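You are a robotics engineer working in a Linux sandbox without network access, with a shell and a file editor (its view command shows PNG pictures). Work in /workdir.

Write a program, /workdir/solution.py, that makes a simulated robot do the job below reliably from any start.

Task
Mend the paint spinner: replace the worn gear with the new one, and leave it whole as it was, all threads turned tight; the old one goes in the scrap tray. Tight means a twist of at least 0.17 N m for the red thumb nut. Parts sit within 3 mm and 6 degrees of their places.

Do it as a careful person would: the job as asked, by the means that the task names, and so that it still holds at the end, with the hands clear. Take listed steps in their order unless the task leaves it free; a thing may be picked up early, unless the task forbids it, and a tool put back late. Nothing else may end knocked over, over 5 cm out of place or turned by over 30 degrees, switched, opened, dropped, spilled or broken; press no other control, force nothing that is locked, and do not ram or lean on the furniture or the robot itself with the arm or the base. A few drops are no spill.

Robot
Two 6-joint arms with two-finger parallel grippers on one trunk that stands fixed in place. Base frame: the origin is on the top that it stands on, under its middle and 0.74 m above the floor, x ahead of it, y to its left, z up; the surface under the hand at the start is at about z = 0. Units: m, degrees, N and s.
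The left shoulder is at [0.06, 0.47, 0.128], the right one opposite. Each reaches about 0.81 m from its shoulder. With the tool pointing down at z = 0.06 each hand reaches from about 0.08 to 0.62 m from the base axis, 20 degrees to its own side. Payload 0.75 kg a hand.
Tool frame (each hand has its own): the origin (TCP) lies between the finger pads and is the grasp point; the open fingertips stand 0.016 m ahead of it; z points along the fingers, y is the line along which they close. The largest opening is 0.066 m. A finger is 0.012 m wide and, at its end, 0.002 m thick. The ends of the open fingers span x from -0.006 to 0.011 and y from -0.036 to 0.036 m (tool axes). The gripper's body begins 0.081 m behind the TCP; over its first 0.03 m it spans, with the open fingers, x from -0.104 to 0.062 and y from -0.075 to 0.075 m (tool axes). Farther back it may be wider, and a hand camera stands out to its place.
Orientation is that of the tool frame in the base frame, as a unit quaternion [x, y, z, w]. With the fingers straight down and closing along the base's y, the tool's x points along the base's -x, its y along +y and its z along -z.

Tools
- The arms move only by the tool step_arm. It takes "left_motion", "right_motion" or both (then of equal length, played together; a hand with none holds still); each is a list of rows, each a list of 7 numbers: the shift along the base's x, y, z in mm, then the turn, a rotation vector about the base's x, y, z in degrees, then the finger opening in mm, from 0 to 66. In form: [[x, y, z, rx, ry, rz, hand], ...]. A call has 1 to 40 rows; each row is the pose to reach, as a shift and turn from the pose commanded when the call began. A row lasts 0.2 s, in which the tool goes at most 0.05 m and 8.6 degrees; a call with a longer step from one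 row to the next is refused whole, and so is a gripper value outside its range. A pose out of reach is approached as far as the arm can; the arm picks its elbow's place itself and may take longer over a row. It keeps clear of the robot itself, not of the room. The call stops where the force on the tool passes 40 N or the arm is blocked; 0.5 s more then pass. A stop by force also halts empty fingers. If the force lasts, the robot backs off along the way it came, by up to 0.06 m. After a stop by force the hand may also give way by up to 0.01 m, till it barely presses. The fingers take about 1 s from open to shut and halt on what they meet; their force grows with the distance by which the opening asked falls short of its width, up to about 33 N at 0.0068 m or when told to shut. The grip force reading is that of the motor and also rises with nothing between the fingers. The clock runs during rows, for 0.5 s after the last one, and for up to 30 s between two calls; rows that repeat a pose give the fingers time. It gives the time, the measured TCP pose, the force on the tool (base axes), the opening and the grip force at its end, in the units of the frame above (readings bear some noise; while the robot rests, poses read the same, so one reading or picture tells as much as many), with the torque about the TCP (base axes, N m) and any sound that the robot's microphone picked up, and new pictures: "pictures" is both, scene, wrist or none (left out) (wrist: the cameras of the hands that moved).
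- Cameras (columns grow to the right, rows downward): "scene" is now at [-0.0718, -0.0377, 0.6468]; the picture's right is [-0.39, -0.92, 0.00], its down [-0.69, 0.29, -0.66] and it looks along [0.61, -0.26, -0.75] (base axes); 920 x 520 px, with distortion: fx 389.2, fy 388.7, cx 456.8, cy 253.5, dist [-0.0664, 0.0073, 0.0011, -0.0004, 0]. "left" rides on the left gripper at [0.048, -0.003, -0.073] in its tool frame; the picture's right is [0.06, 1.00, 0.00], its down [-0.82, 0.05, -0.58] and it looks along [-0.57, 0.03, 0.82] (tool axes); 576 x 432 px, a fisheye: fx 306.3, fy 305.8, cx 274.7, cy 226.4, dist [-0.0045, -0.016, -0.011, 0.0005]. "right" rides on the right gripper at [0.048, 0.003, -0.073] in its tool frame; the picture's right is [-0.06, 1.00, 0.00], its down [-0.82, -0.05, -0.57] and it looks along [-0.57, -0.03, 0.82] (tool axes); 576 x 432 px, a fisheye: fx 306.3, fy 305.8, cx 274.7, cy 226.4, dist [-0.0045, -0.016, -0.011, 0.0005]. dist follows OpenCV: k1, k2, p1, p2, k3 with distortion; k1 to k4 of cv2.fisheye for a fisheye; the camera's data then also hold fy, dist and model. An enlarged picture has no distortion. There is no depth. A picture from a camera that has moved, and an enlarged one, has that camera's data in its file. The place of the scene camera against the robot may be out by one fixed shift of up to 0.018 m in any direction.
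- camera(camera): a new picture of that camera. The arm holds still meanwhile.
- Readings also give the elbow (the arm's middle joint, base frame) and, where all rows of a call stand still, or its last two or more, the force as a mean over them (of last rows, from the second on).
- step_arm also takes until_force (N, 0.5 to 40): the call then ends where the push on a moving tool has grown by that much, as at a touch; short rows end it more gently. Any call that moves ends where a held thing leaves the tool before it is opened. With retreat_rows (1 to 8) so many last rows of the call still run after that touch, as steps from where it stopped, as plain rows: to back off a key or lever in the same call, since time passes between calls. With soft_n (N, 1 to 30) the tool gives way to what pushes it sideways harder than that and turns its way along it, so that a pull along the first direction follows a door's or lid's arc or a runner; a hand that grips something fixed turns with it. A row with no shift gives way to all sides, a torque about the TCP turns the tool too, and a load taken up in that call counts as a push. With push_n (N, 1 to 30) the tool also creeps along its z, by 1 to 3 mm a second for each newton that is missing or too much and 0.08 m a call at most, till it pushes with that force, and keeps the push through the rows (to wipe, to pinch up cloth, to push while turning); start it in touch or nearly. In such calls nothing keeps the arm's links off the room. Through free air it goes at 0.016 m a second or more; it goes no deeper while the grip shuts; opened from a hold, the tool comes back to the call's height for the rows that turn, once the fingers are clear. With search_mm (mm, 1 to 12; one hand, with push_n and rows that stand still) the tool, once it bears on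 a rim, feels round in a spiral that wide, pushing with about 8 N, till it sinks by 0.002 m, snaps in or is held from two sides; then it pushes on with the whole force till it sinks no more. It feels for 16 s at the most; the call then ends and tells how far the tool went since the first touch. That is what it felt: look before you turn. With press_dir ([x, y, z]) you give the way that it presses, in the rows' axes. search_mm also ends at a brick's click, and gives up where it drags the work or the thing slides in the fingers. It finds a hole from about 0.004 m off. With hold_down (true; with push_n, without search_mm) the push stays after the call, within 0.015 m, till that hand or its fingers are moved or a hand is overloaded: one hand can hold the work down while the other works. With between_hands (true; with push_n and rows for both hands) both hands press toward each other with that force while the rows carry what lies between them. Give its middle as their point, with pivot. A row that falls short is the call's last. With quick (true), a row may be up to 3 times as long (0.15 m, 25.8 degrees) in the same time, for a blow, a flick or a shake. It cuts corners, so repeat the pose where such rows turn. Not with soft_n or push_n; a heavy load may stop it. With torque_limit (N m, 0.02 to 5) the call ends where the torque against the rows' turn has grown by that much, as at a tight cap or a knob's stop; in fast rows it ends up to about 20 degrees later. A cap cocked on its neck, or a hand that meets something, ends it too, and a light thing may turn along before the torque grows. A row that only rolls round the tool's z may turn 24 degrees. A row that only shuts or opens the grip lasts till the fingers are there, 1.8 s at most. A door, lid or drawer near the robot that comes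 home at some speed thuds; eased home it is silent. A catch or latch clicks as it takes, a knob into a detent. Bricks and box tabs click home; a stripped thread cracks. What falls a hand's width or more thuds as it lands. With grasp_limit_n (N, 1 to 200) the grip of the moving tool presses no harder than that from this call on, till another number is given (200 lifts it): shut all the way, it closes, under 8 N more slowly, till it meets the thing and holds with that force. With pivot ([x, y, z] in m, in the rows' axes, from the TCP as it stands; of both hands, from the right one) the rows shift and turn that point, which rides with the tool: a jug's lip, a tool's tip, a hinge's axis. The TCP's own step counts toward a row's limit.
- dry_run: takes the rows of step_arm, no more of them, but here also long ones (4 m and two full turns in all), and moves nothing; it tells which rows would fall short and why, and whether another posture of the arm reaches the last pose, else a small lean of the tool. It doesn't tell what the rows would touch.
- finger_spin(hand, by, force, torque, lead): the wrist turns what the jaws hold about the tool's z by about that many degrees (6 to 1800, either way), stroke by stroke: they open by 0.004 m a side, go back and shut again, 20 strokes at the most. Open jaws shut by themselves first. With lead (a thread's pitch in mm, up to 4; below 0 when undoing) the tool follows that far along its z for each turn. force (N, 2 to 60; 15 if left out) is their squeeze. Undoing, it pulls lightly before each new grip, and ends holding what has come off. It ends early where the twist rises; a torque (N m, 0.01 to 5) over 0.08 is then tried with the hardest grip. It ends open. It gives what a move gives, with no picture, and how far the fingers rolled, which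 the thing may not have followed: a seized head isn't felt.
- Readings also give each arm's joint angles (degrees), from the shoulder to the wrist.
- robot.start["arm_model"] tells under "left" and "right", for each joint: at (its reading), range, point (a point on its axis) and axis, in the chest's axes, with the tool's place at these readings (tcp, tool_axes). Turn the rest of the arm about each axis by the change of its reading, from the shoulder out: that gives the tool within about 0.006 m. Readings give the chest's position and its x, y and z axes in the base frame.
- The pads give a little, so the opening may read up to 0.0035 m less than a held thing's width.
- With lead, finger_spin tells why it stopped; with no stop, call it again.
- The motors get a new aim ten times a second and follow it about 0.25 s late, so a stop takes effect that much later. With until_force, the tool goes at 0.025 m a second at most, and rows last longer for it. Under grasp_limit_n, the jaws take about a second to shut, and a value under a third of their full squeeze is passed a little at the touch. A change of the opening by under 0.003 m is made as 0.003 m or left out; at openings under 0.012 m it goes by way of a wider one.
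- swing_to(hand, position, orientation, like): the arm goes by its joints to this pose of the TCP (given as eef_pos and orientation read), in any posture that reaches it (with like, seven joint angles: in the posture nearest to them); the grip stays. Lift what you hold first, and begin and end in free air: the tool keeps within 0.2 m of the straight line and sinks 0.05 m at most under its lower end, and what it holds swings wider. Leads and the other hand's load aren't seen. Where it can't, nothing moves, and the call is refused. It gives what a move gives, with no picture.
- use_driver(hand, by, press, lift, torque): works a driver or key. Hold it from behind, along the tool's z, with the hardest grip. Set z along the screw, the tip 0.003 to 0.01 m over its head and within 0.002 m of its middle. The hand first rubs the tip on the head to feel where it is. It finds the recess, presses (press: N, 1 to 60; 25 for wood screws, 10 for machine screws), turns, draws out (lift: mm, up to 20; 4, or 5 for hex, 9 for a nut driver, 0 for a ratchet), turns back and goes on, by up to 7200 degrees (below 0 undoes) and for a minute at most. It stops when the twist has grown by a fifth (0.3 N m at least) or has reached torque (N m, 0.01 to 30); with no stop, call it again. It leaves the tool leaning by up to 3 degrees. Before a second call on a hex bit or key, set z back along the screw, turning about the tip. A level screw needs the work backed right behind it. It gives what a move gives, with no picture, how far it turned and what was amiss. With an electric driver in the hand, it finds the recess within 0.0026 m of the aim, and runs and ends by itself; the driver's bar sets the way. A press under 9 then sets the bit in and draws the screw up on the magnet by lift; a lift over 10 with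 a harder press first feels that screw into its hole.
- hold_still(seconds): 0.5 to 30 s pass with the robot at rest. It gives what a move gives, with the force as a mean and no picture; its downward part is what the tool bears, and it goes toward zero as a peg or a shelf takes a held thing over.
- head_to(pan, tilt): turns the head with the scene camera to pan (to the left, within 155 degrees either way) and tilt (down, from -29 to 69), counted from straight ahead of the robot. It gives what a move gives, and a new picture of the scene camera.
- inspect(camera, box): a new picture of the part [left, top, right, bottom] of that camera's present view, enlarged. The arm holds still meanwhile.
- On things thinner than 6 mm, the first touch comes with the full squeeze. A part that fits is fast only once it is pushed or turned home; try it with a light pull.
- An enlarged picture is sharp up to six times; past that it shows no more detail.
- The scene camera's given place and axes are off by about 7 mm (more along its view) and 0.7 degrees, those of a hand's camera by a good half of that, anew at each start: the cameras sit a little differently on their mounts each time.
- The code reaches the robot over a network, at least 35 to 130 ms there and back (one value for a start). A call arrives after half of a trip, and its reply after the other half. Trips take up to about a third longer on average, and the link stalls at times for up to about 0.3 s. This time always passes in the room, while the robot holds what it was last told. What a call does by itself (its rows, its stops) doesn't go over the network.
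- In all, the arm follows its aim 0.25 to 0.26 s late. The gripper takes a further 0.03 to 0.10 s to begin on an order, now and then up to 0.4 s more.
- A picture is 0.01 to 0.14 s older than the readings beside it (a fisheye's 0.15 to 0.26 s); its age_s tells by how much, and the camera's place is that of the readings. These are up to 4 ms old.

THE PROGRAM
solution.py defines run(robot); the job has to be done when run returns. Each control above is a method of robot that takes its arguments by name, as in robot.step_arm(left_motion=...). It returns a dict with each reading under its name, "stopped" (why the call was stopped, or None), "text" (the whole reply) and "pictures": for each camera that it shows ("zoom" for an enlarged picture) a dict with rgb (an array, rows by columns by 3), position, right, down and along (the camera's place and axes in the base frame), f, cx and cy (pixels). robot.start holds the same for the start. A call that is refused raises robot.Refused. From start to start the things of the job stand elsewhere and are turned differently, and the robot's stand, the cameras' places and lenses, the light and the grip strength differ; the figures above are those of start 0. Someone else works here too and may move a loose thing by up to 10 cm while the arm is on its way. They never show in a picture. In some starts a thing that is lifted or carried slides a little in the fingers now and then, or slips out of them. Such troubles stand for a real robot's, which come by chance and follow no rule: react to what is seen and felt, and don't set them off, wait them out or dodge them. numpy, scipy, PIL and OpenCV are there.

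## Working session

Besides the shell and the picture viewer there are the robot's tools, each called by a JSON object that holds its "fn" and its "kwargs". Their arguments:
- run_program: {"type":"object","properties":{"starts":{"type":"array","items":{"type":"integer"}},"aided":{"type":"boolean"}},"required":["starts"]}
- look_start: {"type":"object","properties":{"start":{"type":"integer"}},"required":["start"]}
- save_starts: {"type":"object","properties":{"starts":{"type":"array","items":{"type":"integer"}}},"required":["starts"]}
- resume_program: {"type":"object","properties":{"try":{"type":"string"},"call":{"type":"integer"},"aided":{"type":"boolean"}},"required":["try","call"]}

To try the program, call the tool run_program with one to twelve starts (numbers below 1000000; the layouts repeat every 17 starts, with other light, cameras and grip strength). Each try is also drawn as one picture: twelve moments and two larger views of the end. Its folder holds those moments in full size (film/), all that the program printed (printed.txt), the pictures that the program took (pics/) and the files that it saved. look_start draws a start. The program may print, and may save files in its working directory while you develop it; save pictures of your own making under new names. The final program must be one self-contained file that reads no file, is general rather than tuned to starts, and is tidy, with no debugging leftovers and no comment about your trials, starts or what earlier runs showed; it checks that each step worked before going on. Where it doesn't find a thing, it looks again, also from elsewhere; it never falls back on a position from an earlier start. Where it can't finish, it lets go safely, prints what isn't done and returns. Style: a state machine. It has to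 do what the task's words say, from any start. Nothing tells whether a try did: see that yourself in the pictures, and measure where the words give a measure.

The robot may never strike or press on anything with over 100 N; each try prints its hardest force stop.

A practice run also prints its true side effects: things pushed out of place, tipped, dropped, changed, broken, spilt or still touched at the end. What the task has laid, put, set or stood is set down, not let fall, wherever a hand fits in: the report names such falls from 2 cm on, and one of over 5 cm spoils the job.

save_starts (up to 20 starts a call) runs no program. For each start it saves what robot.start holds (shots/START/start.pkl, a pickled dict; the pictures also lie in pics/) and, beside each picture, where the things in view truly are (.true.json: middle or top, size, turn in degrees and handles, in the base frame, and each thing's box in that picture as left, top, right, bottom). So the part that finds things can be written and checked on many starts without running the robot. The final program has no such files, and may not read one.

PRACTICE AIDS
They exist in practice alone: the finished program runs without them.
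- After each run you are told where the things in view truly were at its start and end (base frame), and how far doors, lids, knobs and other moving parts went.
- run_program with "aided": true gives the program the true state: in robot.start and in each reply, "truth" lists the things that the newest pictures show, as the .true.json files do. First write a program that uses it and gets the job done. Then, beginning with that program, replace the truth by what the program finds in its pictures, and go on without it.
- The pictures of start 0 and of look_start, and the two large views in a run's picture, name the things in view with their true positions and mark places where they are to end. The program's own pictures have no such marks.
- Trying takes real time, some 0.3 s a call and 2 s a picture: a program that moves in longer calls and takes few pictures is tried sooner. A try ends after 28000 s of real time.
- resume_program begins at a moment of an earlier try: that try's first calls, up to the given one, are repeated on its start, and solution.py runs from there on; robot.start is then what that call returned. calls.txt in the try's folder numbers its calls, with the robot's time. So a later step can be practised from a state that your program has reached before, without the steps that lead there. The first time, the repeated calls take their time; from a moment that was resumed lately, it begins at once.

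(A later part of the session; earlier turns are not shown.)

```bash
cd /workdir; cat src/b_shapes.py src/c_view.py src/z_dev.py; cat dev.json; ls runs | tail -30
```

```text
# --------------------------------------------------------------------------------------- shapes
# A shape is a table of edge points: place, outward normal, wall (the point shows only where its
# wall faces the camera) and tone (how the colour inside differs from the colour outside).

ANY, LIGHT, DARK = (0, 0, 0), (.5, .5, .5), (-.5, -.5, -.5)
COOL, WARM, RED = (-1, 0, 1), (1, 0, -1), (1, -1, 0)


def circle(radius, z, tone, centre=(0, 0), count=None, wall=0):
    count = count or int(np.clip(radius * 6, 16, 160))
    a = np.arange(count) * 2 * np.pi / count
    normal = np.stack([np.cos(a), np.sin(a), 0 * a], 1)
    return np.c_[normal * radius + [*centre, z], normal, np.full(count, wall), np.tile(tone, (count, 1))]


def polygon(corners, z, tone, step=2.):
    corners, rows = np.array(corners, float), []
    for a, b in zip(corners, np.roll(corners, -1, 0)):
        along, count = (b - a) / norm(b - a), max(1, round(norm(b - a) / step))
        rows += [[*(a + (b - a) * (k + .5) / count), z, along[1], -along[0], 0, 0, *tone] for k in range(count)]
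    return np.array(rows)


def box(x0, y0, x1, y1, z, tone, step=2.):
    return polygon([(x0, y0), (x1, y0), (x1, y1), (x0, y1)], z, tone, step)


def teeth(count, tip, root, tip_width, root_width, z, tone):
    profile = (root, -root_width), (tip, -tip_width), (tip, tip_width), (root, root_width)
    polar = [(r, 2 * np.pi * k / count + w / 2 / r) for k in range(count) for r, w in profile]
    return polygon([(r * np.cos(a), r * np.sin(a)) for r, a in polar], z, tone, 9)


def join(*shapes):
    return np.vstack(shapes)


def battery_band(x, y, green_side):
    a = np.radians(span(40, 8))
    return np.c_[0 * a + x, y + 7 * np.sin(a), 24.3 + 7 * np.cos(a),
                 np.tile([-green_side, 0, 0, 0, -1, 1, 0], (len(a), 1))]


def compound_gear(tone):
    return dict(rough=join(circle(21, 5.2, tone, count=40), circle(2.7, 21, DARK)),
                fine=join(teeth(42, 22, 20, .94, 2.1, 5.2, tone), circle(2.72, 21, DARK, count=40)),
                radius=22, height=21, period=360 / 42, grain=.25,
                width=14, tips=8, seat=(34, 17.3), pin=45.5, leeway=.6)


@dataclass(eq=False)
class Thing:
    """Something on the table. Its frame stands at the middle of its underside."""
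    name: str
    rough: np.ndarray       # smooth outline, for finding it
    fine: np.ndarray        # all its edges, for measuring it
    radius: float
    height: float
    rims: tuple = ()        # further edges, which help to measure it but not to tell its turn
    period: float = 360     # the turn after which it looks the same
    grain: float = .6       # the blur at which its fine edges still show
    round: bool = True      # whether the rough outline is the same at every turn
    stretch: float = 0      # half the length of its straight middle, if it is oblong
    least: float = .5       # the share of its edges that must be seen
    warmest: float = 9      # how much redder than blue its face may look
    width: float = 0        # the opening that holds it
    tips: float = 0         # the height of the fingertips when they hold it
    aside: float = 2.5      # its place along the tool's x when it is held
    seat: tuple = (0, 0)    # x and z of its place in the spinner's base
    pin: float = 82.1       # the height of the pin's tip that it goes over
    leeway: float = 1.      # how well it has to be centred over that tip

    def discs(self, T):
        """The middles and radii of discs that cover its ground at the pose T, with that of fingers round it."""
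        return [(apply(T, (x, 0, 0))[:2], max(25, self.radius - self.stretch)) for x in {-self.stretch, 0, self.stretch}]

    def hull(self, T, margin=0.):
        """Points that enclose it at the pose T."""
        rim = circle(self.radius, 0, ANY, count=24) if self.round else self.rough
        rim = rim[:, :2] + margin * rim[:, 3:5]
        return apply(T, [(x, y, z) for x, y in rim for z in (0, self.rough[0, 2])])


BASE = Thing('spinner', join(circle(79.85, 32.1, COOL, count=48), circle(77, 32.1, DARK, count=48)),
             join(box(-30.2, -66.1, 30.2, -37, 20.9, ANY), battery_band(9.8, -44.5, -1), battery_band(-9.8, -59, 1),
                  *[join(circle(5.5, 40.5, ANY, (x, 0), 24), circle(1.55, 49.8, LIGHT, (x, 0))) for x in (-65, 65)]),
             radius=80, height=85, least=.38,
             rims=(circle(79.85, 32.1, COOL), circle(77, 32.1, DARK), circle(77, 15.5, LIGHT, wall=-1)))
NUT = Thing('red nut', join(circle(12.2, 14, RED, count=32), circle(3.2, 14, DARK)),
            join(teeth(36, 12.5, 11.83, .61, 1.4, 14, RED), circle(3.23, 14, DARK, count=40)),
            radius=13, height=14, period=10, grain=.2, width=24, tips=3, aside=0, seat=(0, 70.5), leeway=.5)
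DOTS = [(r * np.cos(2 * np.pi * k / count), r * np.sin(2 * np.pi * k / count))
        for r, count in ((40, 12), (56, 12), (70, 24)) for k in range(count)]
PLATTER = Thing('platter', circle(79.5, 6, (-.6, .3, 1), count=64),
                join(*[circle(1.62, 6, DARK, dot, 8) for dot in DOTS]),
                radius=80, height=20, period=30, grain=.7, least=.42,
                width=31.5, tips=8.5, seat=(0, 50.5), leeway=.8)
BRIDGE = Thing('bridge', box(-73, -14, 73, 14, 10, WARM, 6),
               join(box(-73, -14, 73, 14, 10, (1, .2, -.6)),
                    *[circle(r, 10, (-1, 0, 0), (x, 0), 24)
                      for x, r in ((-65, 3.17), (-34, 2.77), (0, 4.2), (34, 2.77), (65, 3.17))]),
               radius=75, height=10, period=180, round=False, stretch=50, least=.42,
               width=27.5, tips=1.5, seat=(0, 40.5))
BLACK = Thing('black gear', circle(26, 4.9, DARK, count=48),
              join(teeth(52, 27, 25.2, .97, 2.06, 4.9, ANY), circle(4.2, 15, ANY, count=40)),
              radius=27, height=15, period=360 / 52, grain=.25, width=18.5, tips=6.5, seat=(0, 24.2))
WORN = Thing('worn gear', **compound_gear((.6, .8, -.6)))
NEW = Thing('new gear', **compound_gear((.2, .5, .8)), warmest=.65)
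TRAY_RIM = box(-54, -54, 54, 54, 26, RED, 8)
TRAY = Thing('scrap tray', TRAY_RIM, TRAY_RIM, radius=72, height=26, period=90, grain=1.5, round=False)
BOARD_RIM = box(-150, -380, 150, 380, 8, DARK, 30)

# The outline of the wide open fingertips as the hand's camera sees it, in the tool's frame.
FINGER_TIP = polygon([(-10.5, 37.1), (-1.5, 33), (8.8, 33.1), (4.6, 47)], 16, DARK, 1.)[:35]
FINGER_TIPS = join(FINGER_TIP, FINGER_TIP * [1, -1, 1, 1, -1, 1, 1, 1, 1, 1])


def finger_hulls(opening):
    """Points in the tool's frame that enclose each finger."""
    corners = (-3, -.7, 17), (9.5, -.7, 17), (9.5, 3.5, 17), (24, -.7, -18), (23, 12, -18), (-11.5, -.5, -50), (10, 25, -50)
    return [[(x, side * (opening / 2 + y), z) for x, y, z in corners] for side in (-1, 1)]


# --------------------------------------------------------------------------------------- vision

class View:
    """A picture with its camera, in which shapes are sought and fitted by their edges."""

    def __init__(self, picture):
        self.rgb = picture['rgb']
        self.pose = frame([picture[k] for k in ('right', 'down', 'along')], picture['position'])
        self.focal = np.array([picture['f'], picture.get('fy', picture['f'])])
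        self.centre = np.array([picture['cx'], picture['cy']])
        self.model, self.dist = picture.get('model'), picture.get('dist')
        self.size = np.array(self.rgb.shape[1::-1])
        self.log = np.log(self.rgb.astype(np.float32) + 25)
        self.hidden = np.zeros(self.rgb.shape[:2], np.uint8)

    def project(self, points):
        p = apply(inv(self.pose), points)
        xy = p[..., :2] / np.maximum(p[..., 2:], 1)
        if self.dist is not None:
            r = np.hypot(xy[..., :1], xy[..., 1:]) + 1e-9
            if self.model == 'fisheye':
                t = np.arctan(r)
                xy = xy * t / r * np.polyval([*self.dist[::-1], 1], t * t)
            else:
                xy = xy * np.polyval([self.dist[1], self.dist[0], 1], r * r)
        return xy * self.focal + self.centre

    def scale(self, point):
        """Pixels for each mm at this point."""
        return self.focal[0] / norm(point - self.pose[:3, 3])

    def hide(self, points):
        """Leaves out what lies behind the hull of these points."""
        hull = cv2.convexHull(np.clip(self.project(points), -2e4, 2e4).astype(np.int32))
        cv2.fillConvexPoly(self.hidden, hull, 1)

    def shows(self, uv):
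        inside = ((uv > 3) & (uv < self.size - 4)).all(-1)
        col, row = np.moveaxis(np.clip(np.rint(uv), 0, self.size - 1).astype(int), -1, 0)
        return inside & (self.hidden[row, col] == 0), row, col

    def warmth(self, points):
        """How much redder than blue the picture is at these points."""
        seen, row, col = self.shows(self.project(points))
        return np.median(self.log[row, col][seen] @ WARM) if seen.any() else 0

    def trace(self, T, shape):
        """A shape's points in space and in the picture, their normals there, and which face the camera."""
        points, outward = apply(T, shape[:, :3]), shape[:, 3:6] @ T[:3, :3].T
        uv = self.project(points)
        along = self.project(points + .05 * np.cross(T[:3, 2], outward)) - uv
        normal = along[:, ::-1] * [1, -1] / (norm(along, axis=1)[:, None] + 1e-12)
        normal *= np.sign(((self.project(points + .05 * outward) - uv) * normal).sum(1))[:, None]
        sight = self.pose[:3, 3] - points
        facing = shape[:, 6] * (outward * sight).sum(1) >= .15 * norm(sight, axis=1) * abs(shape[:, 6])
        return points, uv, normal, facing

    @staticmethod
    def response(change, tone):
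        """How strongly a change of colour across an edge agrees with the edge's tone."""
        return np.where(tone.any(-1), (change * tone).sum(-1), .5 * norm(change, axis=-1))

    def seek(self, poses, shifts, shape, blur, contrast=.1):
        """Scores the shape at every pose under every shift; blur is in mm. Gives a table of poses by shifts."""
        sigma = max(.8, blur * self.scale(poses[0][:3, 3]))
        smooth = cv2.GaussianBlur(self.log, (0, 0), sigma) * (-2.5 * sigma)
        d_row, d_col = np.gradient(smooth, axis=(0, 1))
        table = np.zeros((len(poses), len(shifts)))
        for i, T in enumerate(poses):
            points, _, normal, facing = self.trace(T, shape)
            points, normal, tone = points[facing], normal[facing].astype(np.float32), shape[facing, 7:]
            for k in range(0, len(shifts), 2000):
                seen, row, col = self.shows(self.project(points + shifts[k:k + 2000, None]))
                value = self.response(d_col[row, col] * normal[:, :1] + d_row[row, col] * normal[:, 1:], tone)
                votes = (seen * value / (abs(value) + contrast)).sum(1)
                table[i, k:k + 2000] = votes / np.maximum(seen.sum(1), .4 * len(points))
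        return table

    def peaks(self, poses, shifts, shape, blur, count=1, apart=3.):
        """The best scored poses that lie well apart, with their scores."""
        table = self.seek(poses, shifts, shape, blur)
        scores, out = table.max(0), []
        for _ in range(count):
            k = scores.argmax()
            out.append((moved(poses[table[:, k].argmax()], shifts[k]), scores[k]))
            scores[norm((shifts - shifts[k])[:, :2], axis=1) < apart] = -1
        return out

    def edges(self, T, shape, reach):
        """Looks for each point's edge within reach pixels. Gives the points, edges, normals, offsets and weights."""
        _, uv, normal, facing = self.trace(T, shape)
        keep = facing & self.shows(uv)[0]
        shape, uv, normal = shape[keep], uv[keep], normal[keep]
        if not keep.any():
            return shape[:, :3], uv, normal, np.zeros(0), np.zeros(0)
        steps = span(reach + 1, .5)
        grid = (uv[:, None] + normal[:, None] * steps[:, None]).astype(np.float32)
        profile = cv2.remap(cv2.GaussianBlur(self.log, (0, 0), .8), grid[..., 0], grid[..., 1], cv2.INTER_CUBIC,
                            borderMode=cv2.BORDER_REPLICATE)
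        value = self.response(profile[:, :-2] - profile[:, 2:], shape[:, None, 7:])
        before, here, after = value[:, :-2], value[:, 1:-1], value[:, 2:]
        merit = (here > before) * (here >= after) * here * np.exp(-(steps[2:-2] / reach) ** 2)
        at = np.arange(len(uv)), merit.argmax(1)
        found, peak = merit[at] > 0, here[at]
        bend = np.minimum(before[at] - 2 * peak + after[at], -1e-9)
        offset = found * (steps[2:-2][at[1]] + .25 * (before[at] - after[at]) / bend)
        return shape[:, :3], uv + normal * offset[:, None], normal, offset, found * peak ** 2 / (peak ** 2 + .02 ** 2)

    def fit(self, T, shape, doubt, reaches=(1., .7, .5, .4, .3)):
        """Refines the pose T, which may be off by doubt (three shifts, three turns); reaches are in mm."""
        twist, pixels = np.zeros(6), self.scale(T[:3, 3])
        for reach in np.maximum(np.array(reaches) * pixels, 1.5):
            points, uv, normal, _, weight = self.edges(T @ pose(*twist), shape, reach)

            def misses(v):
                return ((self.project(apply(T @ pose(*v), points)) - uv) * normal).sum(1)

            for _ in range(4):
                miss = misses(twist)
                slopes = np.stack([(misses(twist + .01 * e) - miss) / .01 for e in np.eye(6)], 1)
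                weighted = slopes.T * weight / (1 + (4 * miss / reach) ** 2)
                twist -= np.linalg.solve(weighted @ slopes + np.diag(np.power(doubt, -2.)),
                                         weighted @ miss + twist / np.square(doubt))
        return T @ pose(*twist)

    def match(self, T, shape):
        """The share of the shape's visible points that lie on an edge."""
        within = max(.7, .15 * self.scale(T[:3, 3]))
        _, _, _, offset, weight = self.edges(T, shape, 3 * within)
        return (weight * (abs(offset) < within)).sum() / max(len(offset), .3 * len(shape))


def level_grid(half, step):
    return np.array([(x, y, 0) for x, y in product(span(half, step), repeat=2)], float)


def locate(view, thing, guesses, spread):
    """Measures a thing that lies within spread mm of one of the guesses. None if it isn't there."""
    def shifts(T, half, step, depth, depth_step):
        ray = (T[:3, 3] - view.pose[:3, 3]) / norm(T[:3, 3] - view.pose[:3, 3])
        return (level_grid(half, step)[:, None] + span(depth, depth_step)[:, None] * ray).reshape(-1, 3)

    def turned(T, half, arc):
        return [T @ pose(rz=a) for a in span(min(half, thing.period / 2), np.degrees(arc / thing.radius))]

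    def starts():
        """Ever bolder first guesses, each with how far its turn may be off."""
        yield guesses[0], 5
        for (half, swivel), guess in product([(8, 15), (spread, 180)][:1 + (spread > 8)], guesses):
            poses = [guess] if thing.round else turned(guess, swivel, 4)
            places = shifts(guess, half, 1.5 if thing.round else 2.5, .7 * half, 5)
            for T, _ in view.peaks(poses, places, thing.rough, 1.5, 3):
                T = view.fit(T, thing.rough, [3, 3, 3] + [thing.radius / 40] * 3, (3, 2, 1.5))
                yield T, swivel if thing.round else 2

    best, step = (0, None), 1.25 * thing.grain
    edges = join(thing.fine, *thing.rims)
    telling = thing.fine if spread > 8 else edges
    for T, swivel in starts():
        poses = turned(T, swivel, 1.5 * thing.grain)
        nearby = shifts(T, min(4 * step, 2.5), step, 4, max(1, 2 * step)) if len(poses) < 100 else level_grid(step, step)
        (T, _), = view.peaks(poses, nearby, telling[::3 if len(telling) > 350 else 1], thing.grain)
        T = view.fit(T, edges, [3] * 6, thing.grain * np.array([3, 3, 2, 2, 1.5, 1, 1]))
        if view.warmth(apply(T, thing.rough[:, :3] * [.7, .7, 1])) < thing.warmest:
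            best = max(best, (view.match(T, telling), T), key=lambda entry: entry[0])
        if best[0] > .7:
            break
    return best[1] if best[0] >= thing.least else None


def spot(view, thing, middle, half, count=3):
    """The likeliest poses of a thing that stands within half mm of the middle, from an overview."""
    turns = [0] if thing.round else span(thing.period / 2, np.degrees(6 / thing.radius))
    step = 2.5 if thing.round else 4
    outline = thing.rough[norm(thing.rough[:, :2], axis=1) > 5]
    found = view.peaks([middle @ pose(rz=a) for a in turns], level_grid(half, step), outline[::1 + len(outline) // 40],
                       min(step, thing.radius / 8 + .3), count, apart=thing.radius)
    return [T for T, score in found if score > .4]


# ======================= dev only =======================
import pickle, os, time, io, json
np.set_printoptions(precision=2, suppress=True, linewidth=200)
CFG = json.load(open('/workdir/dev.json'))
THINGS = {t.name: t for t in (BASE, NUT, PLATTER, BRIDGE, BLACK, WORN, NEW, TRAY)}
T0 = time.time()
class Spy:
    def __init__(s, robot, start=None, n=0):
        s.r = robot; s.start = start or robot.start; s.n = n; s.Refused = robot.Refused; s.last = s.start; s.truth = {}
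    def __getattr__(s, name):
        def f(**kw):
            s.n += 1
            r = getattr(s.r, name)(**kw)
            if 'clock' in r and 'right_width' in r: s.last = r
            for t in r.get('truth') or []: s.truth[t['name']] = t
            odd = [l for l in r['text'].split('\n') if l.split(':')[0] not in r and l.strip()] if name in ('step_arm', 'swing_to') else []
            snd = {k: v for k, v in r.items() if 'sound' in k or 'hear' in k}
            if r.get('stopped') or odd or snd: log('!!', name, r.get('stopped'), odd[:3], snd)
            return r
        return f
SPY = None
def log(*a): print(f'[{SPY.n} {SPY.last["clock"]:.0f}s]', *a, flush=True)
def desc(T): return 'None' if T is None else '%s tilt %s yaw %.1f' % (T[:3, 3].round(1), (T[:2, 2] * 57.3).round(1), heading(T[:3, 0]))
def draw(v, T, M):
    im = v.rgb[..., ::-1].copy(); im[v.hidden > 0] = im[v.hidden > 0] // 2 + np.uint8([60, 0, 60])
    _, u, n, ok = v.trace(T, M); ok &= v.shows(u)[0]
    for p in u[ok]: cv2.circle(im, tuple(int(x) for x in p * 16), 16, (0, 255, 0), -1, cv2.LINE_AA, 4)
    return im
_locate = locate
def locate(view, thing, guesses, spread):
    least, thing.least = thing.least, 0
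    t = time.process_time(); T = _locate(view, thing, guesses, spread); guess = guesses[0]; thing.least = least
    m = 0 if T is None else view.match(T, thing.fine if spread > 8 else join(thing.fine, *thing.rims))
    log('  see', thing.name, 'm %.2f' % m, desc(T), 'd', None if T is None else (T - guess)[:3, 3].round(1), '%.1fs' % (time.process_time() - t))
    tag = f'v{SPY.n:04d}_{thing.name.split()[0]}'
    cv2.imwrite(tag + '.png', view.rgb[..., ::-1])
    pickle.dump(({k: v for k, v in view.__dict__.items() if k not in ('log', 'rgb', 'hidden')}, np.packbits(view.hidden), thing.name, guess, spread, guesses, T), open(tag + '.pkl', 'wb'))
    return T if m >= least else None
def traced(cls, name, after):
    f = getattr(cls, name)
    def g(self, *a, **k):
        try: return f(self, *a, **k)
        finally: after(self, *a, **k)
    setattr(cls, name, g)
def armlog(tag):
    def g(arm, *a, **k):
        r = SPY.last
        log('   ', tag, arm.pose[:3, 3].round(1), 'e', gap(arm.pose, arm.goal), 'w %.1f' % arm.width, 'F', r['right_ft_force'], *(['q7 %.1f tw %.2f' % (arm.joints[5], arm.twist)] if tag in ('roll', 'grip') else []))
    return g
for _n in ('settle', 'press', 'roll', 'grip', 'move'): traced(Arm, _n, armlog(_n))
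traced(Job, 'check_hold', lambda j: log('  hold', desc(j.hold @ pose(rx=180))))
traced(Job, 'calibrate', lambda j: log('  mount', j.arm.mount[:3, 3], 'offset', j.arm.offset[3:], 'scene', j.scene_shift, 'board', desc(j.board)))
class Pk(pickle.Pickler):
    def persistent_id(s, o):
        if isinstance(o, Thing): return ('T', o.name)
        if isinstance(o, State): return ('S', o.name)
        if isinstance(o, Spy): return ('R', '')
class Un(pickle.Unpickler):
    def persistent_load(s, p): return THINGS[p[1]] if p[0] == 'T' else State[p[1]] if p[0] == 'S' else SPY
def save(job, state):
    arm = dict(job.arm.__dict__); arm['lens'] = dict(job.arm.lens.__dict__, log=None, rgb=None, hidden=None)
    Pk(open(f'ck{SPY.n:04d}.pkl', 'wb')).dump((dict(job.__dict__, arm=None), arm, state, SPY.n))
for _s in State:
    def _wrap(s):
        f = getattr(Job, s.name.lower(), None)
        def g(job):
            log('STATE', s.name, job.plan[0][0].name if job.plan else '', 'real %.0f' % (time.time() - T0)); save(job, s)
            if [s.name, len(job.plan)] == CFG.get('stop'): return State.DONE
            return f(job)
        if f: setattr(Job, s.name.lower(), g)
    _wrap(_s)
def run(robot):
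    global SPY
    for k, v in CFG.get('const', {}).items(): setattr(Job, k, v)
    SPY = Spy(robot)
    if CFG.get('resume'):
        d, a, state, SPY.n = Un(open(CFG['resume'], 'rb')).load()
        job = Job.__new__(Job); job.__dict__.update(d); job.arm = Arm.__new__(Arm); job.arm.__dict__.update(a)
        job.arm.lens = View.__new__(View); job.arm.lens.__dict__.update(a['lens']); job.__dict__.update(CFG.get('set', {}))
        job.mounted = set(job.mounted); job.__dict__.setdefault('level', job.__dict__.get('clear', 135) - 127)
        if job.origin is None: job.origin = job.place[job.marker][:2, 3].copy()
        job.arm.read(SPY.hold_still(seconds=.5))
        if CFG.get('script'): return exec(open(CFG['script']).read(), dict(globals(), job=job, arm=job.arm))
        first = Job.survey; Job.survey = lambda j: state
        return job.run()
    job = Job(SPY)
    if CFG.get('script'): return exec(open(CFG['script']).read(), dict(globals(), job=job, arm=job.arm))
    job.run()
{"script":"/workdir/s2.py"}
019_start5
019_start7
019_start8
020_start5
021_start18
021_start19
021_start20
021_start21
021_start23
021_start24
021_start25
021_start26
021_start27
021_start28
021_start29
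021_start30
024_start13
024_start32
024_start4
024_start41
024_start43
024_start48
024_start51
024_start58
024_start63
024_start65
024_start67
024_start69
025_start65
026_start65
```

```bash
cd /workdir; ls runs/024_start65 | head -80; tail -120 runs/024_start65/printed.txt | cut -c1-220
```

```text
calls.txt
ck0000.pkl
ck0003.pkl
ck0021.pkl
ck0037.pkl
ck0099.pkl
ck0111.pkl
ck0122.pkl
ck0134.pkl
ck0145.pkl
ck0158.pkl
ck0169.pkl
ck0181.pkl
ck0192.pkl
ck0205.pkl
ck0220.pkl
ck0233.pkl
ck0261.pkl
ck0274.pkl
ck0296.pkl
ck0309.pkl
ck0329.pkl
ck0342.pkl
ck0358.pkl
ck0365.pkl
ck0369.pkl
ck0400.pkl
ck0404.pkl
ck0430.pkl
ck0434.pkl
ck0460.pkl
ck0464.pkl
ck0490.pkl
ck0494.pkl
ck0520.pkl
ck0524.pkl
ck0550.pkl
ck0554.pkl
ck0560.pkl
ck0564.pkl
ck0590.pkl
film
film.png
pics
printed.txt
solution.py
v0005_platter.pkl
v0005_platter.png
v0008_platter.pkl
v0008_platter.png
v0011_platter.pkl
v0011_platter.png
v0014_platter.pkl
v0014_platter.png
v0017_platter.pkl
v0017_platter.png
v0021_platter.pkl
v0021_platter.png
v0023_platter.pkl
v0023_platter.png
v0026_platter.pkl
v0026_platter.png
v0037_platter.pkl
v0037_platter.png
v0039_platter.pkl
v0039_platter.png
v0040_red.pkl
v0040_red.png
v0044_red.pkl
v0044_red.png
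v0047_red.pkl
v0047_red.png
v0051_platter.pkl
v0051_platter.png
v0052_red.pkl
v0052_red.png
v0057_platter.pkl
v0057_platter.png
v0058_red.pkl
v0058_red.png
[482 678s]     settle [61.8 46.2 62.8] e [-12.22   6.57  27.26   3.7   -2.42   0.36] w 45.8 F [-0.6, 3.0, 4.7]
[483 679s]     settle [61.8 46.2 62.8] e [-12.22   6.57  27.26   3.7   -2.42   0.36] w 45.8 F [-0.5, 3.4, 4.2]
[484 680s]     settle [61.8 46.2 62.8] e [-12.22   6.57  27.26   3.7   -2.42   0.36] w 45.8 F [0.6, 2.2, 5.4]
[485 681s]     settle [61.8 46.2 62.8] e [-12.22   6.57  27.26   3.7   -2.42   0.36] w 45.8 F [-0.7, 0.8, 1.1]
[486 682s]     settle [61.8 46.2 62.8] e [-12.22   6.57  27.26   3.7   -2.42   0.28] w 45.8 F [-0.7, -2.0, 1.9]
[487 683s]     settle [61.8 46.2 62.8] e [-12.22   6.57  27.26   3.62  -2.34   0.28] w 45.8 F [-1.2, -1.7, 2.2]
[488 684s]     settle [61.8 46.2 62.8] e [-12.22   6.57  27.26   3.62  -2.34   0.28] w 45.8 F [-0.7, -2.3, 1.8]
[489 685s]     settle [61.8 46.2 62.8] e [-12.22   6.57  27.26   3.62  -2.34   0.28] w 45.8 F [0.1, -1.2, 1.8]
[490 686s]     settle [61.8 46.1 62.8] e [-12.22   6.47  27.26   3.62  -2.34   0.28] w 45.8 F [-1.0, -1.5, 2.4]
PICK: the hand does not come to rest on its mark
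[490 686s] STATE RECOVER red nut real 2177
[492 688s]     grip [58.5 48.6 72.6] e [-3.29  2.46  9.77  1.38 -2.91 -0.25] w 65.6 F [0.6, 1.4, -3.5] q7 5.3 tw -0.04
[493 690s]     move [ 55.3  54.  151.6] e [-6.54  7.92 17.44  2.19 -2.75  0.31] w 65.6 F [-0.3, 4.4, -0.9]
[494 691s] STATE PICK red nut real 2186
[495 694s]     move [317.7 -65.  113.5] e [  3.89 -16.88 -20.71  -3.04   4.45  -0.55] w 65.6 F [-2.7, -6.2, -2.6]
[496 694s]   see platter m 0.96 [312.7 -50.4  57.7] tilt [ 0.1 -0. ] yaw -81.6 d [ 0.2 -0.2  0.1] 0.1s
[497 697s]     move [ 84.   25.5 114.5] e [  9.49 -11.33 -19.71  -4.66   2.2    0.  ] w 65.6 F [0.5, 1.7, -0.7]
[498 697s]   see red nut m 0.97 [74.9 37.4  0.9] tilt [0.1 0.6] yaw -84.6 d [1.  1.3 1.4] 0.2s
[499 698s]     move [ 85.1  27.4 114.6] e [  9.97 -11.46 -19.64  -4.83   2.21   0.11] w 46.1 F [-1.0, -8.6, -2.0]
[500 700s]     settle [84.6 26.1 33.9] e [  9.62 -14.87  -3.04  -5.38   2.12  -0.41] w 46.1 F [0.3, 0.0, 2.6]
[501 700s]   see red nut m 0.97 [74.3 36.8  0.3] tilt [0.  0.1] yaw -84.6 d [-0.6 -0.6 -0.6] 0.2s
[502 701s]     settle [84.8 25.8 32.7] e [ 10.44 -14.38  -3.61  -5.93   2.22  -0.49] w 46.1 F [0.7, 0.9, 3.4]
[503 702s]     settle [84.7 25.7 32.5] e [ 10.34 -14.48  -3.81  -5.93   2.22  -0.49] w 46.1 F [0.1, 1.7, 1.8]
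[504 703s]     settle [84.7 25.6 32.4] e [ 10.34 -14.58  -3.91  -5.93   2.22  -0.49] w 46.1 F [0.4, 0.5, 1.7]
[505 704s]     settle [84.7 25.5 32.2] e [ 10.34 -14.68  -4.11  -5.93   2.22  -0.5 ] w 46.1 F [0.6, 0.8, 2.3]
[506 705s]     settle [84.8 25.1 32.1] e [ 10.44 -15.08  -4.22  -6.09   2.23  -0.49] w 46.1 F [0.2, 1.5, 1.8]
[507 706s]     settle [84.7 25.3 30.6] e [ 10.34 -14.88  -5.71  -5.85   2.14  -0.5 ] w 46.1 F [0.5, 5.9, 0.8]
[508 707s]     settle [84.6 25.2 30.5] e [ 10.24 -14.99  -5.82  -5.93   2.06  -0.5 ] w 46.1 F [0.6, 5.2, 1.1]
[509 708s]     settle [84.6 25.1 30.5] e [ 10.24 -15.09  -5.82  -5.93   2.06  -0.5 ] w 46.1 F [0.2, 5.7, 1.3]
[510 709s]     settle [84.6 25.  30.4] e [ 10.24 -15.19  -5.92  -5.93   2.06  -0.5 ] w 46.1 F [1.2, 5.8, 0.5]
[511 710s]     settle [84.6 25.  30.4] e [ 10.24 -15.19  -5.92  -5.93   2.06  -0.5 ] w 46.1 F [0.9, 3.9, 1.6]
[512 711s]     settle [84.6 24.9 30.3] e [ 10.24 -15.29  -6.02  -5.93   2.06  -0.5 ] w 46.1 F [0.9, 4.8, 0.7]
[513 712s]     settle [84.7 25.7 30.2] e [ 10.34 -14.49  -6.12  -5.69   1.82  -0.59] w 46.1 F [0.9, 4.4, 0.2]
[514 712s]     settle [84.6 25.2 30.4] e [ 10.22 -15.01  -5.95  -5.86   1.49  -0.43] w 46.1 F [0.8, 1.7, -0.9]
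[515 714s]     settle [84.6 28.2 30.1] e [ 10.24 -12.01  -6.21  -4.89   1.47  -0.6 ] w 46.1 F [2.7, 12.5, -1.9]
[516 714s]     settle [84.5 28.2 30.5] e [ 10.13 -12.02  -5.83  -4.99   1.07  -0.6 ] w 46.1 F [2.6, 6.9, -3.6]
[517 716s]     settle [82.7 29.6 33. ] e [  8.32 -10.53  -3.31  -4.43   0.98  -0.6 ] w 46.1 F [1.9, 10.4, -2.2]
[518 716s]     settle [82.5 29.4 33.3] e [  8.12 -10.74  -3.02  -4.51   0.91  -0.6 ] w 46.1 F [2.2, 4.8, -4.1]
[519 718s]     settle [82.6 29.3 33.9] e [  8.22 -10.84  -2.42  -4.51   0.91  -0.6 ] w 46.1 F [2.4, 3.9, -3.5]
[520 718s]     settle [82.5 29.4 34.2] e [  8.11 -10.74  -2.12  -4.51   0.91  -0.6 ] w 46.1 F [2.5, 4.5, -4.4]
PICK: the hand does not come to rest on its mark
[520 718s] STATE RECOVER red nut real 2244
[522 721s]     grip [90.7 19.2 41.4] e [  8.17 -10.26   7.15  -3.4   -0.08  -0.66] w 65.6 F [2.5, 0.0, 0.6] q7 -1.0 tw 0.05
[523 724s]     move [ 85.7  19.1 139.6] e [  3.2  -10.37   5.4   -3.39   0.77  -0.83] w 65.9 F [0.5, -10.0, -3.2]
[524 724s] STATE PICK red nut real 2252
[525 727s]     move [306.3 -44.7 141.6] e [-7.81  3.59  7.42  0.77 -3.    0.05] w 65.9 F [1.9, 0.2, -0.3]
[526 727s]   see platter m 0.92 [312.4 -50.4  57.8] tilt [-0.  0.] yaw -81.5 d [-0.3  0.   0.1] 0.2s
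[527 730s]     move [ 61.2  36.7 141. ] e [-13.08  -0.22   6.82   2.16  -2.1    0.46] w 65.9 F [-0.7, 4.8, -0.5]
[528 730s]   see red nut m 0.92 [74.1 36.6  0.6] tilt [0.1 0.6] yaw -84.5 d [-0.1 -0.2  0.3] 0.2s
[529 732s]     move [ 61.6  37.2 141.4] e [-12.65  -0.7    7.2    2.    -2.13   0.38] w 45.8 F [0.0, 2.7, -0.9]
[530 733s]     settle [60.6 38.6 75.6] e [-13.61  -1.56  38.9    1.39  -1.82   0.72] w 45.8 F [-1.0, 0.9, 2.7]
[531 733s]   see red nut m 0.96 [73.9 36.5 -0.3] tilt [0.1 0.1] yaw -84.6 d [-0.2 -0.2 -0.9] 0.3s
[532 734s]     settle [60.7 38.9 72.1] e [-13.37  -0.94  36.37   1.18  -1.5    0.41] w 45.8 F [-0.6, 9.8, 2.1]
[533 735s]     settle [60.9 39.  70.6] e [-13.16  -0.83  34.89   1.43  -1.26   0.4 ] w 45.8 F [-1.0, 13.9, 3.3]
[534 736s]     settle [60.9 38.9 70.4] e [-13.16  -0.93  34.69   1.35  -1.18   0.33] w 45.8 F [-0.9, 10.7, 3.5]
[535 737s]     settle [60.8 38.9 69.8] e [-13.24  -1.01  34.03   1.44  -0.61   0.08] w 46.1 F [-1.9, 9.1, 4.4]
[536 738s]     settle [60.7 38.7 69.4] e [-13.33  -1.2   33.65   1.37  -0.21   0.01] w 46.1 F [-2.1, 2.8, 3.2]
[537 739s]     settle [61.2 38.7 68.6] e [-12.82  -1.19  32.86   1.46  -0.13  -0.08] w 46.1 F [-1.5, 9.2, 5.9]
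[538 740s]     settle [61.3 38.5 68.4] e [-12.71  -1.38  32.67   1.38   0.12  -0.15] w 46.1 F [-3.3, 1.2, 4.6]
[539 741s]     settle [62.2 38.6 67.2] e [-11.8   -1.27  31.48   1.47   0.19  -0.24] w 46.4 F [-3.3, 3.1, 6.4]
[540 742s]     settle [63.  38.6 66.2] e [-10.99  -1.27  30.48   1.47   0.19  -0.32] w 46.4 F [-3.2, 10.2, 9.2]
[541 743s]     settle [63.4 38.8 64.6] e [-10.59  -1.06  28.88   1.31   0.35  -0.16] w 46.4 F [-4.1, 6.1, 10.2]
[542 744s]     settle [63.5 38.7 64.4] e [-10.49  -1.15  28.67   1.07   0.44  -0.15] w 46.4 F [-4.8, 3.0, 12.0]
[543 745s]     settle [63.5 38.7 64.2] e [-10.49  -1.15  28.47   1.07   0.44  -0.15] w 46.4 F [-4.9, 10.4, 16.5]
[544 746s]     settle [63.8 38.6 63.8] e [-10.28  -1.24  28.09   1.     0.68  -0.23] w 46.7 F [-5.9, 7.4, 17.8]
[545 747s]     settle [63.8 38.6 63.6] e [-10.19  -1.24  27.88   0.92   0.6   -0.15] w 46.7 F [-4.9, 4.7, 20.3]
[546 748s]     settle [63.9 38.8 63.6] e [-10.18  -1.05  27.88   1.08   0.59   0.09] w 47.0 F [-6.8, 3.3, 21.2]
[547 749s]     settle [63.9 39.  63.5] e [-10.18  -0.84  27.79   1.     0.67   0.34] w 47.0 F [-6.8, 4.7, 23.5]
[548 750s]     settle [63.8 38.9 63.3] e [-10.19  -0.94  27.58   0.92   0.59   0.34] w 47.0 F [-7.4, 10.4, 27.1]
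[549 751s]     settle [63.8 38.9 63.3] e [-10.19  -0.94  27.58   0.92   0.59   0.34] w 47.0 F [-7.2, 9.7, 27.2]
[550 752s]     settle [63.6 38.8 63.2] e [-10.39  -1.05  27.48   0.92   0.59   0.33] w 47.0 F [-7.6, 10.4, 26.4]
PICK: the hand does not come to rest on its mark
[550 752s] STATE RECOVER red nut real 2316
[552 754s]     grip [85.4 21.5 54.1] e [ 21.7  -17.32  -9.06  -4.63  -1.45  -0.56] w 65.6 F [1.4, 0.8, 3.0] q7 -0.5 tw -0.01
[553 756s]     move [ 81.2  23.3 119.7] e [ 17.58 -15.53 -14.49  -5.76  -1.23  -0.35] w 65.9 F [0.3, -1.2, -2.0]
[554 757s] STATE PICK red nut real 2323
[555 760s]     move [334.7 -63.  106.7] e [ 20.96 -14.81 -27.53  -2.73  -0.75   0.14] w 65.9 F [2.6, 3.7, 0.7]
[556 760s]   see platter m 0.97 [312.3 -50.6  57.8] tilt [ 0.1 -0. ] yaw -81.5 d [-0.1 -0.2 -0. ] 0.1s
[557 763s]     move [ 96.8  33.8 105.8] e [ 22.59  -2.92 -28.43  -2.27  -1.84   0.55] w 65.9 F [-0.3, 1.6, -0.6]
[558 763s]   see red nut m 0.93 [74.2 36.1  0.2] tilt [0.1 0.5] yaw -84.5 d [ 0.3 -0.3  0.5] 0.2s
[559 764s]     move [ 96.9  35.6 106.5] e [ 22.46  -1.84 -27.73  -1.99  -1.82   0.6 ] w 45.4 F [-0.5, 3.0, 0.4]
[560 766s] !! step_arm stopped in row 5 (right hand): the force on the tool passed its limit at 40 N (the readings are from after the stop); the commanded pose is now the measured one [] {}
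[560 766s]     settle [96.5 32.4 30.7] e [0. 0. 0. 0. 0. 0.] w 45.4 F [-0.3, -6.4, -0.8]
PICK: stopped in row 5 (right hand): the force on the tool passed its limit at 40 N (the readings are from after the stop); the commanded pose is now the measured one
[560 766s] STATE RECOVER red nut real 2343
[562 769s]     grip [105.4  35.4  31.9] e [ 8.84  3.    1.19  1.35 -1.23  1.89] w 65.3 F [0.5, 0.3, 0.6] q7 -4.2 tw 0.05
[563 772s]     move [118.6  34.8 118.2] e [ 22.04   2.32 -16.    -0.48  -1.75   0.66] w 65.6 F [-0.2, 1.3, -1.0]
[564 772s] STATE PICK red nut real 2355
[565 775s]     move [333.5 -63.9 107. ] e [ 19.78 -15.49 -27.23  -2.83  -0.45  -0.11] w 65.6 F [-0.2, -2.4, -0.1]
[566 775s]   see platter m 0.96 [312.7 -50.5  57.7] tilt [ 0.1 -0. ] yaw -81.5 d [ 0.4  0.1 -0.1] 0.1s
[567 778s]     move [ 95.3  33.4 107.2] e [ 20.85  -4.05 -26.95  -2.48  -1.81   0.6 ] w 65.6 F [-0.7, -8.7, -3.0]
[568 778s]   see red nut m 0.95 [74.2 38.4  0.5] tilt [-0.2  0.6] yaw -82.6 d [0.  2.3 0.3] 0.5s
[569 780s]     move [ 96.9  37.4 106.8] e [ 23.03  -2.58 -27.36  -1.99  -1.95   0.28] w 47.4 F [0.1, 3.1, 1.2]
[570 781s]     settle [96.3 35.6 30.8] e [22.07 -6.39 -5.69 -1.88 -1.92  0.75] w 47.4 F [-0.7, 0.8, 16.6]
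[571 781s]   see red nut m 0.97 [74.2 40.4  0.5] tilt [0.2 0.1] yaw -82.6 d [-0.  2.  0.] 0.2s
[572 783s]     settle [96.3 37.7 30.4] e [21.92 -6.07 -6.11 -1.65 -1.38  0.75] w 47.4 F [0.8, 2.3, 14.9]
[573 784s]     settle [96.4 37.7 30.4] e [22.02 -6.07 -6.11 -1.65 -1.38  0.75] w 47.4 F [-0.2, -1.1, 15.0]
[574 784s]     settle [96.4 37.7 30.4] e [22.02 -6.07 -6.11 -1.65 -1.38  0.75] w 47.4 F [-0.3, -0.7, 14.6]
[575 785s]     settle [96.4 37.7 30.4] e [22.02 -6.07 -6.11 -1.65 -1.38  0.75] w 47.4 F [1.1, -0.6, 14.6]
[576 786s]     settle [96.4 37.7 30.4] e [22.02 -6.07 -6.11 -1.65 -1.38  0.75] w 47.4 F [0.7, 0.2, 14.7]
[577 787s]     settle [96.4 37.7 30.4] e [22.02 -6.07 -6.11 -1.65 -1.38  0.75] w 47.4 F [-0.1, -1.0, 14.6]
[578 788s]     settle [96.4 37.7 30.4] e [22.03 -6.07 -6.11 -1.49 -1.39  0.83] w 47.4 F [0.3, -0.1, 15.0]
[579 788s]     settle [96.4 37.7 30.4] e [22.03 -6.07 -6.11 -1.49 -1.39  0.83] w 47.4 F [0.5, -1.0, 14.2]
[580 789s]     settle [96.4 37.7 30.4] e [22.03 -6.07 -6.11 -1.49 -1.39  0.75] w 47.4 F [-0.3, -1.6, 14.2]
[581 790s]     settle [96.4 37.7 30.4] e [22.03 -6.07 -6.11 -1.49 -1.39  0.75] w 47.4 F [-0.2, -2.0, 14.7]
[582 791s]     settle [96.4 37.7 30.4] e [22.03 -6.07 -6.11 -1.49 -1.39  0.75] w 47.4 F [0.1, -0.5, 13.3]
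[583 792s]     settle [96.4 37.7 30.4] e [22.03 -6.07 -6.11 -1.49 -1.39  0.75] w 47.4 F [0.8, -0.9, 13.6]
[584 792s]     settle [96.4 37.7 30.4] e [22.03 -6.07 -6.11 -1.49 -1.39  0.75] w 47.4 F [0.1, -1.1, 13.3]
[585 793s]     settle [96.4 37.7 30.4] e [22.03 -6.07 -6.11 -1.49 -1.39  0.75] w 47.4 F [0.6, -1.3, 13.9]
[586 794s]     settle [96.4 37.7 30.4] e [22.03 -6.07 -6.11 -1.49 -1.39  0.75] w 47.4 F [0.0, -0.9, 13.8]
[587 795s]     settle [96.4 37.7 30.4] e [22.03 -6.07 -6.11 -1.49 -1.39  0.75] w 47.4 F [0.7, -1.6, 13.2]
[588 796s]     settle [96.4 37.8 30.4] e [22.03 -5.97 -6.11 -1.49 -1.39  0.75] w 47.4 F [0.6, -1.4, 14.1]
[589 797s]     settle [96.3 37.7 30.4] e [21.92 -6.07 -6.11 -1.65 -1.38  0.59] w 47.4 F [0.1, -9.3, 10.3]
[590 798s]     settle [96.3 38.  30.4] e [21.93 -5.77 -6.11 -1.49 -1.39  0.58] w 47.4 F [0.9, 0.9, 10.7]
PICK: the hand does not come to rest on its mark
[590 798s] STATE GIVE_UP red nut real 2426
[592 800s]     grip [109.   37.9  31.3] e [12.73 -0.16  0.85 -0.01 -0.99  0.81] w 65.9 F [-3.1, -5.5, 10.7] q7 -3.7 tw -0.09
[593 802s]     move [115.5  24.3 119.1] e [ 19.2  -13.79 -15.07  -2.27  -1.4    0.93] w 65.6 F [-0.7, -9.6, -2.6]
[595 809s]     move [ 340.6 -466.9  201.3] e [ 50.7   -6.99 -28.71  -1.1    2.84   1.42] w 65.6 F [-0.6, 1.0, -2.5]
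Not done: fit the red nut, tighten the nut, put the spinner back.
```

```bash
cd /workdir; cat s2.py; cut -c1-600 runs/025_start65/printed.txt | head -70; cut -c1-300 runs/026_start65/printed.txt | head -60
```

```text
Arm(job.robot, 'left').swing(down(250, 330, 220, 150))
arm.swing(job.rest())
job.level = 0
job.travel(job.grasp_pose(NUT, pose(170, -30, 0)))
def dry(*P):
    rows = [[*map(float, gap(T, arm.command)), 46.] for T in P]
    return job.robot.dry_run(right_motion=rows)['text']
t = time.time()
def cands(T, roll, lean):
    pads = facing(T @ pose(z=7), arm.bearing(T) + 180 - roll) @ pose(rx=180)
    pads = moved(pads, turn=(0, lean, 0))
    return pads @ pose(0, 0, -12)
for roll, lean in (0, 0), (90, 0), (-90, 0), (0, 15), (-90, 15):
    print('roll', roll, 'lean', lean)
    for y in 60, 20, -20, -60, -100, -140, -180:
        line = ''
        lo, hi = -100, 140
        why = ''
        for _ in range(6):
            x = (lo + hi) / 2
            G = cands(pose(x, y, 0), roll, lean)
            txt = dry(raised(G, 110), G)
            if 'every row' in txt: hi = x
            else: lo = x; why = txt[23:90]
        print('  y', y, 'x >', hi, why)
print(time.time() - t)
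[4 10s]     move [ 71.2  34.4 128.4] e [-1.8  -1.6   1.4  -0.24 -0.08  0.35] w 65.9 F [-0.2, -8.9, -2.8]
{'stopped': None, 'text': "right hand would fall short: row 2, 3 (row 2: the arm would meet the robot's body; short by 0.033 m and 0.0 degrees; no clear posture reaches the last pose from here)", 'right hand would fall short': "row 2, 3 (row 2: the arm would meet the robot's body; short by 0.033 m and 0.0 degrees; no clear posture reaches the last pose from here)"}
{'stopped': None, 'text': 'every row is in reach', 'every row is in reach': ''}
{'stopped': None, 'text': "clock: 11.9\nleft_eef_pos: [0.2494, 0.3303, 0.2195]\nleft_orientation: [0.259, 0.966, -0.001, 0.0]\nleft_ft_force: [1.6, -3.7, 1.2]\nleft_wrist_torque: [0.05, 0.01, 0.06]\nleft_width: 0.0659\nleft_gripper_force: 0.1\nleft_joint angles: [36.3, -23.4, 0.0, 114.9, 0.1, 88.5, 6.2]\nleft_elbow: [0.0079, 0.508, 0.4271]\nright_eef_pos: [0.0715, 0.0365, 0.075]\nright_orientation: [-0.7, 0.714, 0.006, 0.009]\nright_ft_force: [0.7, 1.3, 3.8]\nright_wrist_torque: [-0.1, 0.08, 0.13]\nright_width: 0.0461\nright_gripper_force: 0.1\nright_joint angles: [88.7, 32.6, 0.0, 71.6, -0.2,
clock: 13.1
left_eef_pos: [0.2493, 0.3304, 0.2194]
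left_orientation: [0.259, 0.966, -0.001, 0.0]
left_ft_force: [1.7, -3.2, 0.6]
left_mean force: [2.21, -3.25, 1.67]
left_wrist_torque: [0.06, -0.02, 0.11]
left_width: 0.0659
left_gripper_force: 0.1
left_joint angles: [36.3, -23.4, 0.0, 114.9, 0.1, 88.5, 6.2]
left_elbow: [0.0079, 0.508, 0.4271]
right_eef_pos: [0.0718, 0.0369, 0.0744]
right_orientation: [-0.699, 0.715, 0.006, 0.009]
right_ft_force: [0.1, 0.7, 3.0]
right_mean force: [0.32, 0.85, 3.17]
right_wrist_torque: [-0.07, 0.08, 0.1]
right_width: 0.0461
right_gripper_force: 0.1
right_joint angles: [88.7, 32.7, 0.0, 71.6, -0.2, 74.5, 0.0]
right_elbow: [0.0649, -0.2581, 0.3479]
right joints allow a turn about the tool's z of: [170.0, -80.0]
chest position: [-0.0001, 0.0001, 0.1281]
chest axes: [[1.0, 0.0, 0.0], [0.0, 1.0, 0.0], [0.0, 0.0, 1.0]]
head pan, tilt: [-20.4, 58.1]
[3 9s]     move [168.  -28.5 126.3] e [-2.    1.5  -0.7   0.09  0.07  0.24] w 65.9 F [1.0, 6.3, -0.1]
roll 0 lean 0
  y 60 x > 87.5 hort: row 2 (row 2: the arm would meet the robot's body; short by 0
  y 20 x > 110.0 hort: row 2 (row 2: the arm would meet the robot's body; short by 0
  y -20 x > 106.25 hort: row 2 (row 2: the arm would meet the robot's body; short by 0
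  y -60 x > 91.25 hort: row 2 (row 2: the arm would meet the robot's body; short by 0
  y -100 x > 42.5 hort: row 2 (row 2: the arm would meet the robot's body; short by 0
  y -140 x > -28.75 hort: row 1, 2 (row 1: the arm would meet the robot's body; short b
  y -180 x > -96.25 
roll 90 lean 0
  y 60 x > 72.5 hort: row 2 (row 2: the arm would meet the robot's body; short by 0
  y 20 x > 83.75 hort: row 2 (row 2: the arm would meet the robot's body; short by 0
  y -20 x > 83.75 hort: row 2 (row 2: the arm would meet the robot's body; short by 0
  y -60 x > 72.5 hort: row 2 (row 2: the arm would meet the robot's body; short by 0
  y -100 x > 46.25 hort: row 2 (row 2: the arm would meet the robot's body; short by 0
  y -140 x > -96.25 
  y -180 x > -96.25 
roll -90 lean 0
  y 60 x > 72.5 hort: row 2 (row 2: the arm would meet the robot's body; short by 0
  y 20 x > 117.5 hort: row 2 (row 2: the arm would meet the robot's body; short by 0
  y -20 x > 121.25 hort: row 2 (row 2: the arm would meet the robot's body; short by 0
  y -60 x > 72.5 hort: row 2 (row 2: the arm would meet the robot's body; short by 0
  y -100 x > 46.25 hort: row 2 (row 2: the arm would meet the robot's body; short by 0
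  y -140 x > -51.25 hort: row 1, 2 (row 1: the arm would meet the robot's body; short b
  y -180 x > -96.25 
roll 0 lean 15
  y 60 x > 72.5 hort: row 2 (row 2: the arm would meet the robot's body; short by 0
  y 20 x > 95.0 hort: row 2 (row 2: the arm would meet the robot's body; short by 0
  y -20 x > 95.0 hort: row 2 (row 2: the arm would meet the robot's body; short by 0
  y -60 x > 68.75 hort: row 2 (row 2: the arm would meet the robot's body; short by 0
  y -100 x > 16.25 hort: row 2 (row 2: the arm would meet the robot's body; short by 0
  y -140 x > -70.0 hort: row 1, 2 (row 1: the arm would meet the robot's body; short b
  y -180 x > -96.25 
roll -90 lean 15
  y 60 x > 61.25 hort: row 2 (row 2: the arm would meet the robot's body; short by 0
  y 20 x > 80.0 hort: row 2 (row 2: the arm would meet the robot's body; short by 0
  y -20 x > 80.0 hort: row 2 (row 2: the arm would meet the robot's body; short by 0
  y -60 x > 61.25 hort: row 2 (row 2: the arm would meet the robot's body; short by 0
  y -100 x > 31.25 hort: row 2 (row 2: the arm would meet the robot's body; short by 0
  y -140 x > -96.25 
  y -180 x > -96.25 
76.33152031898499
```

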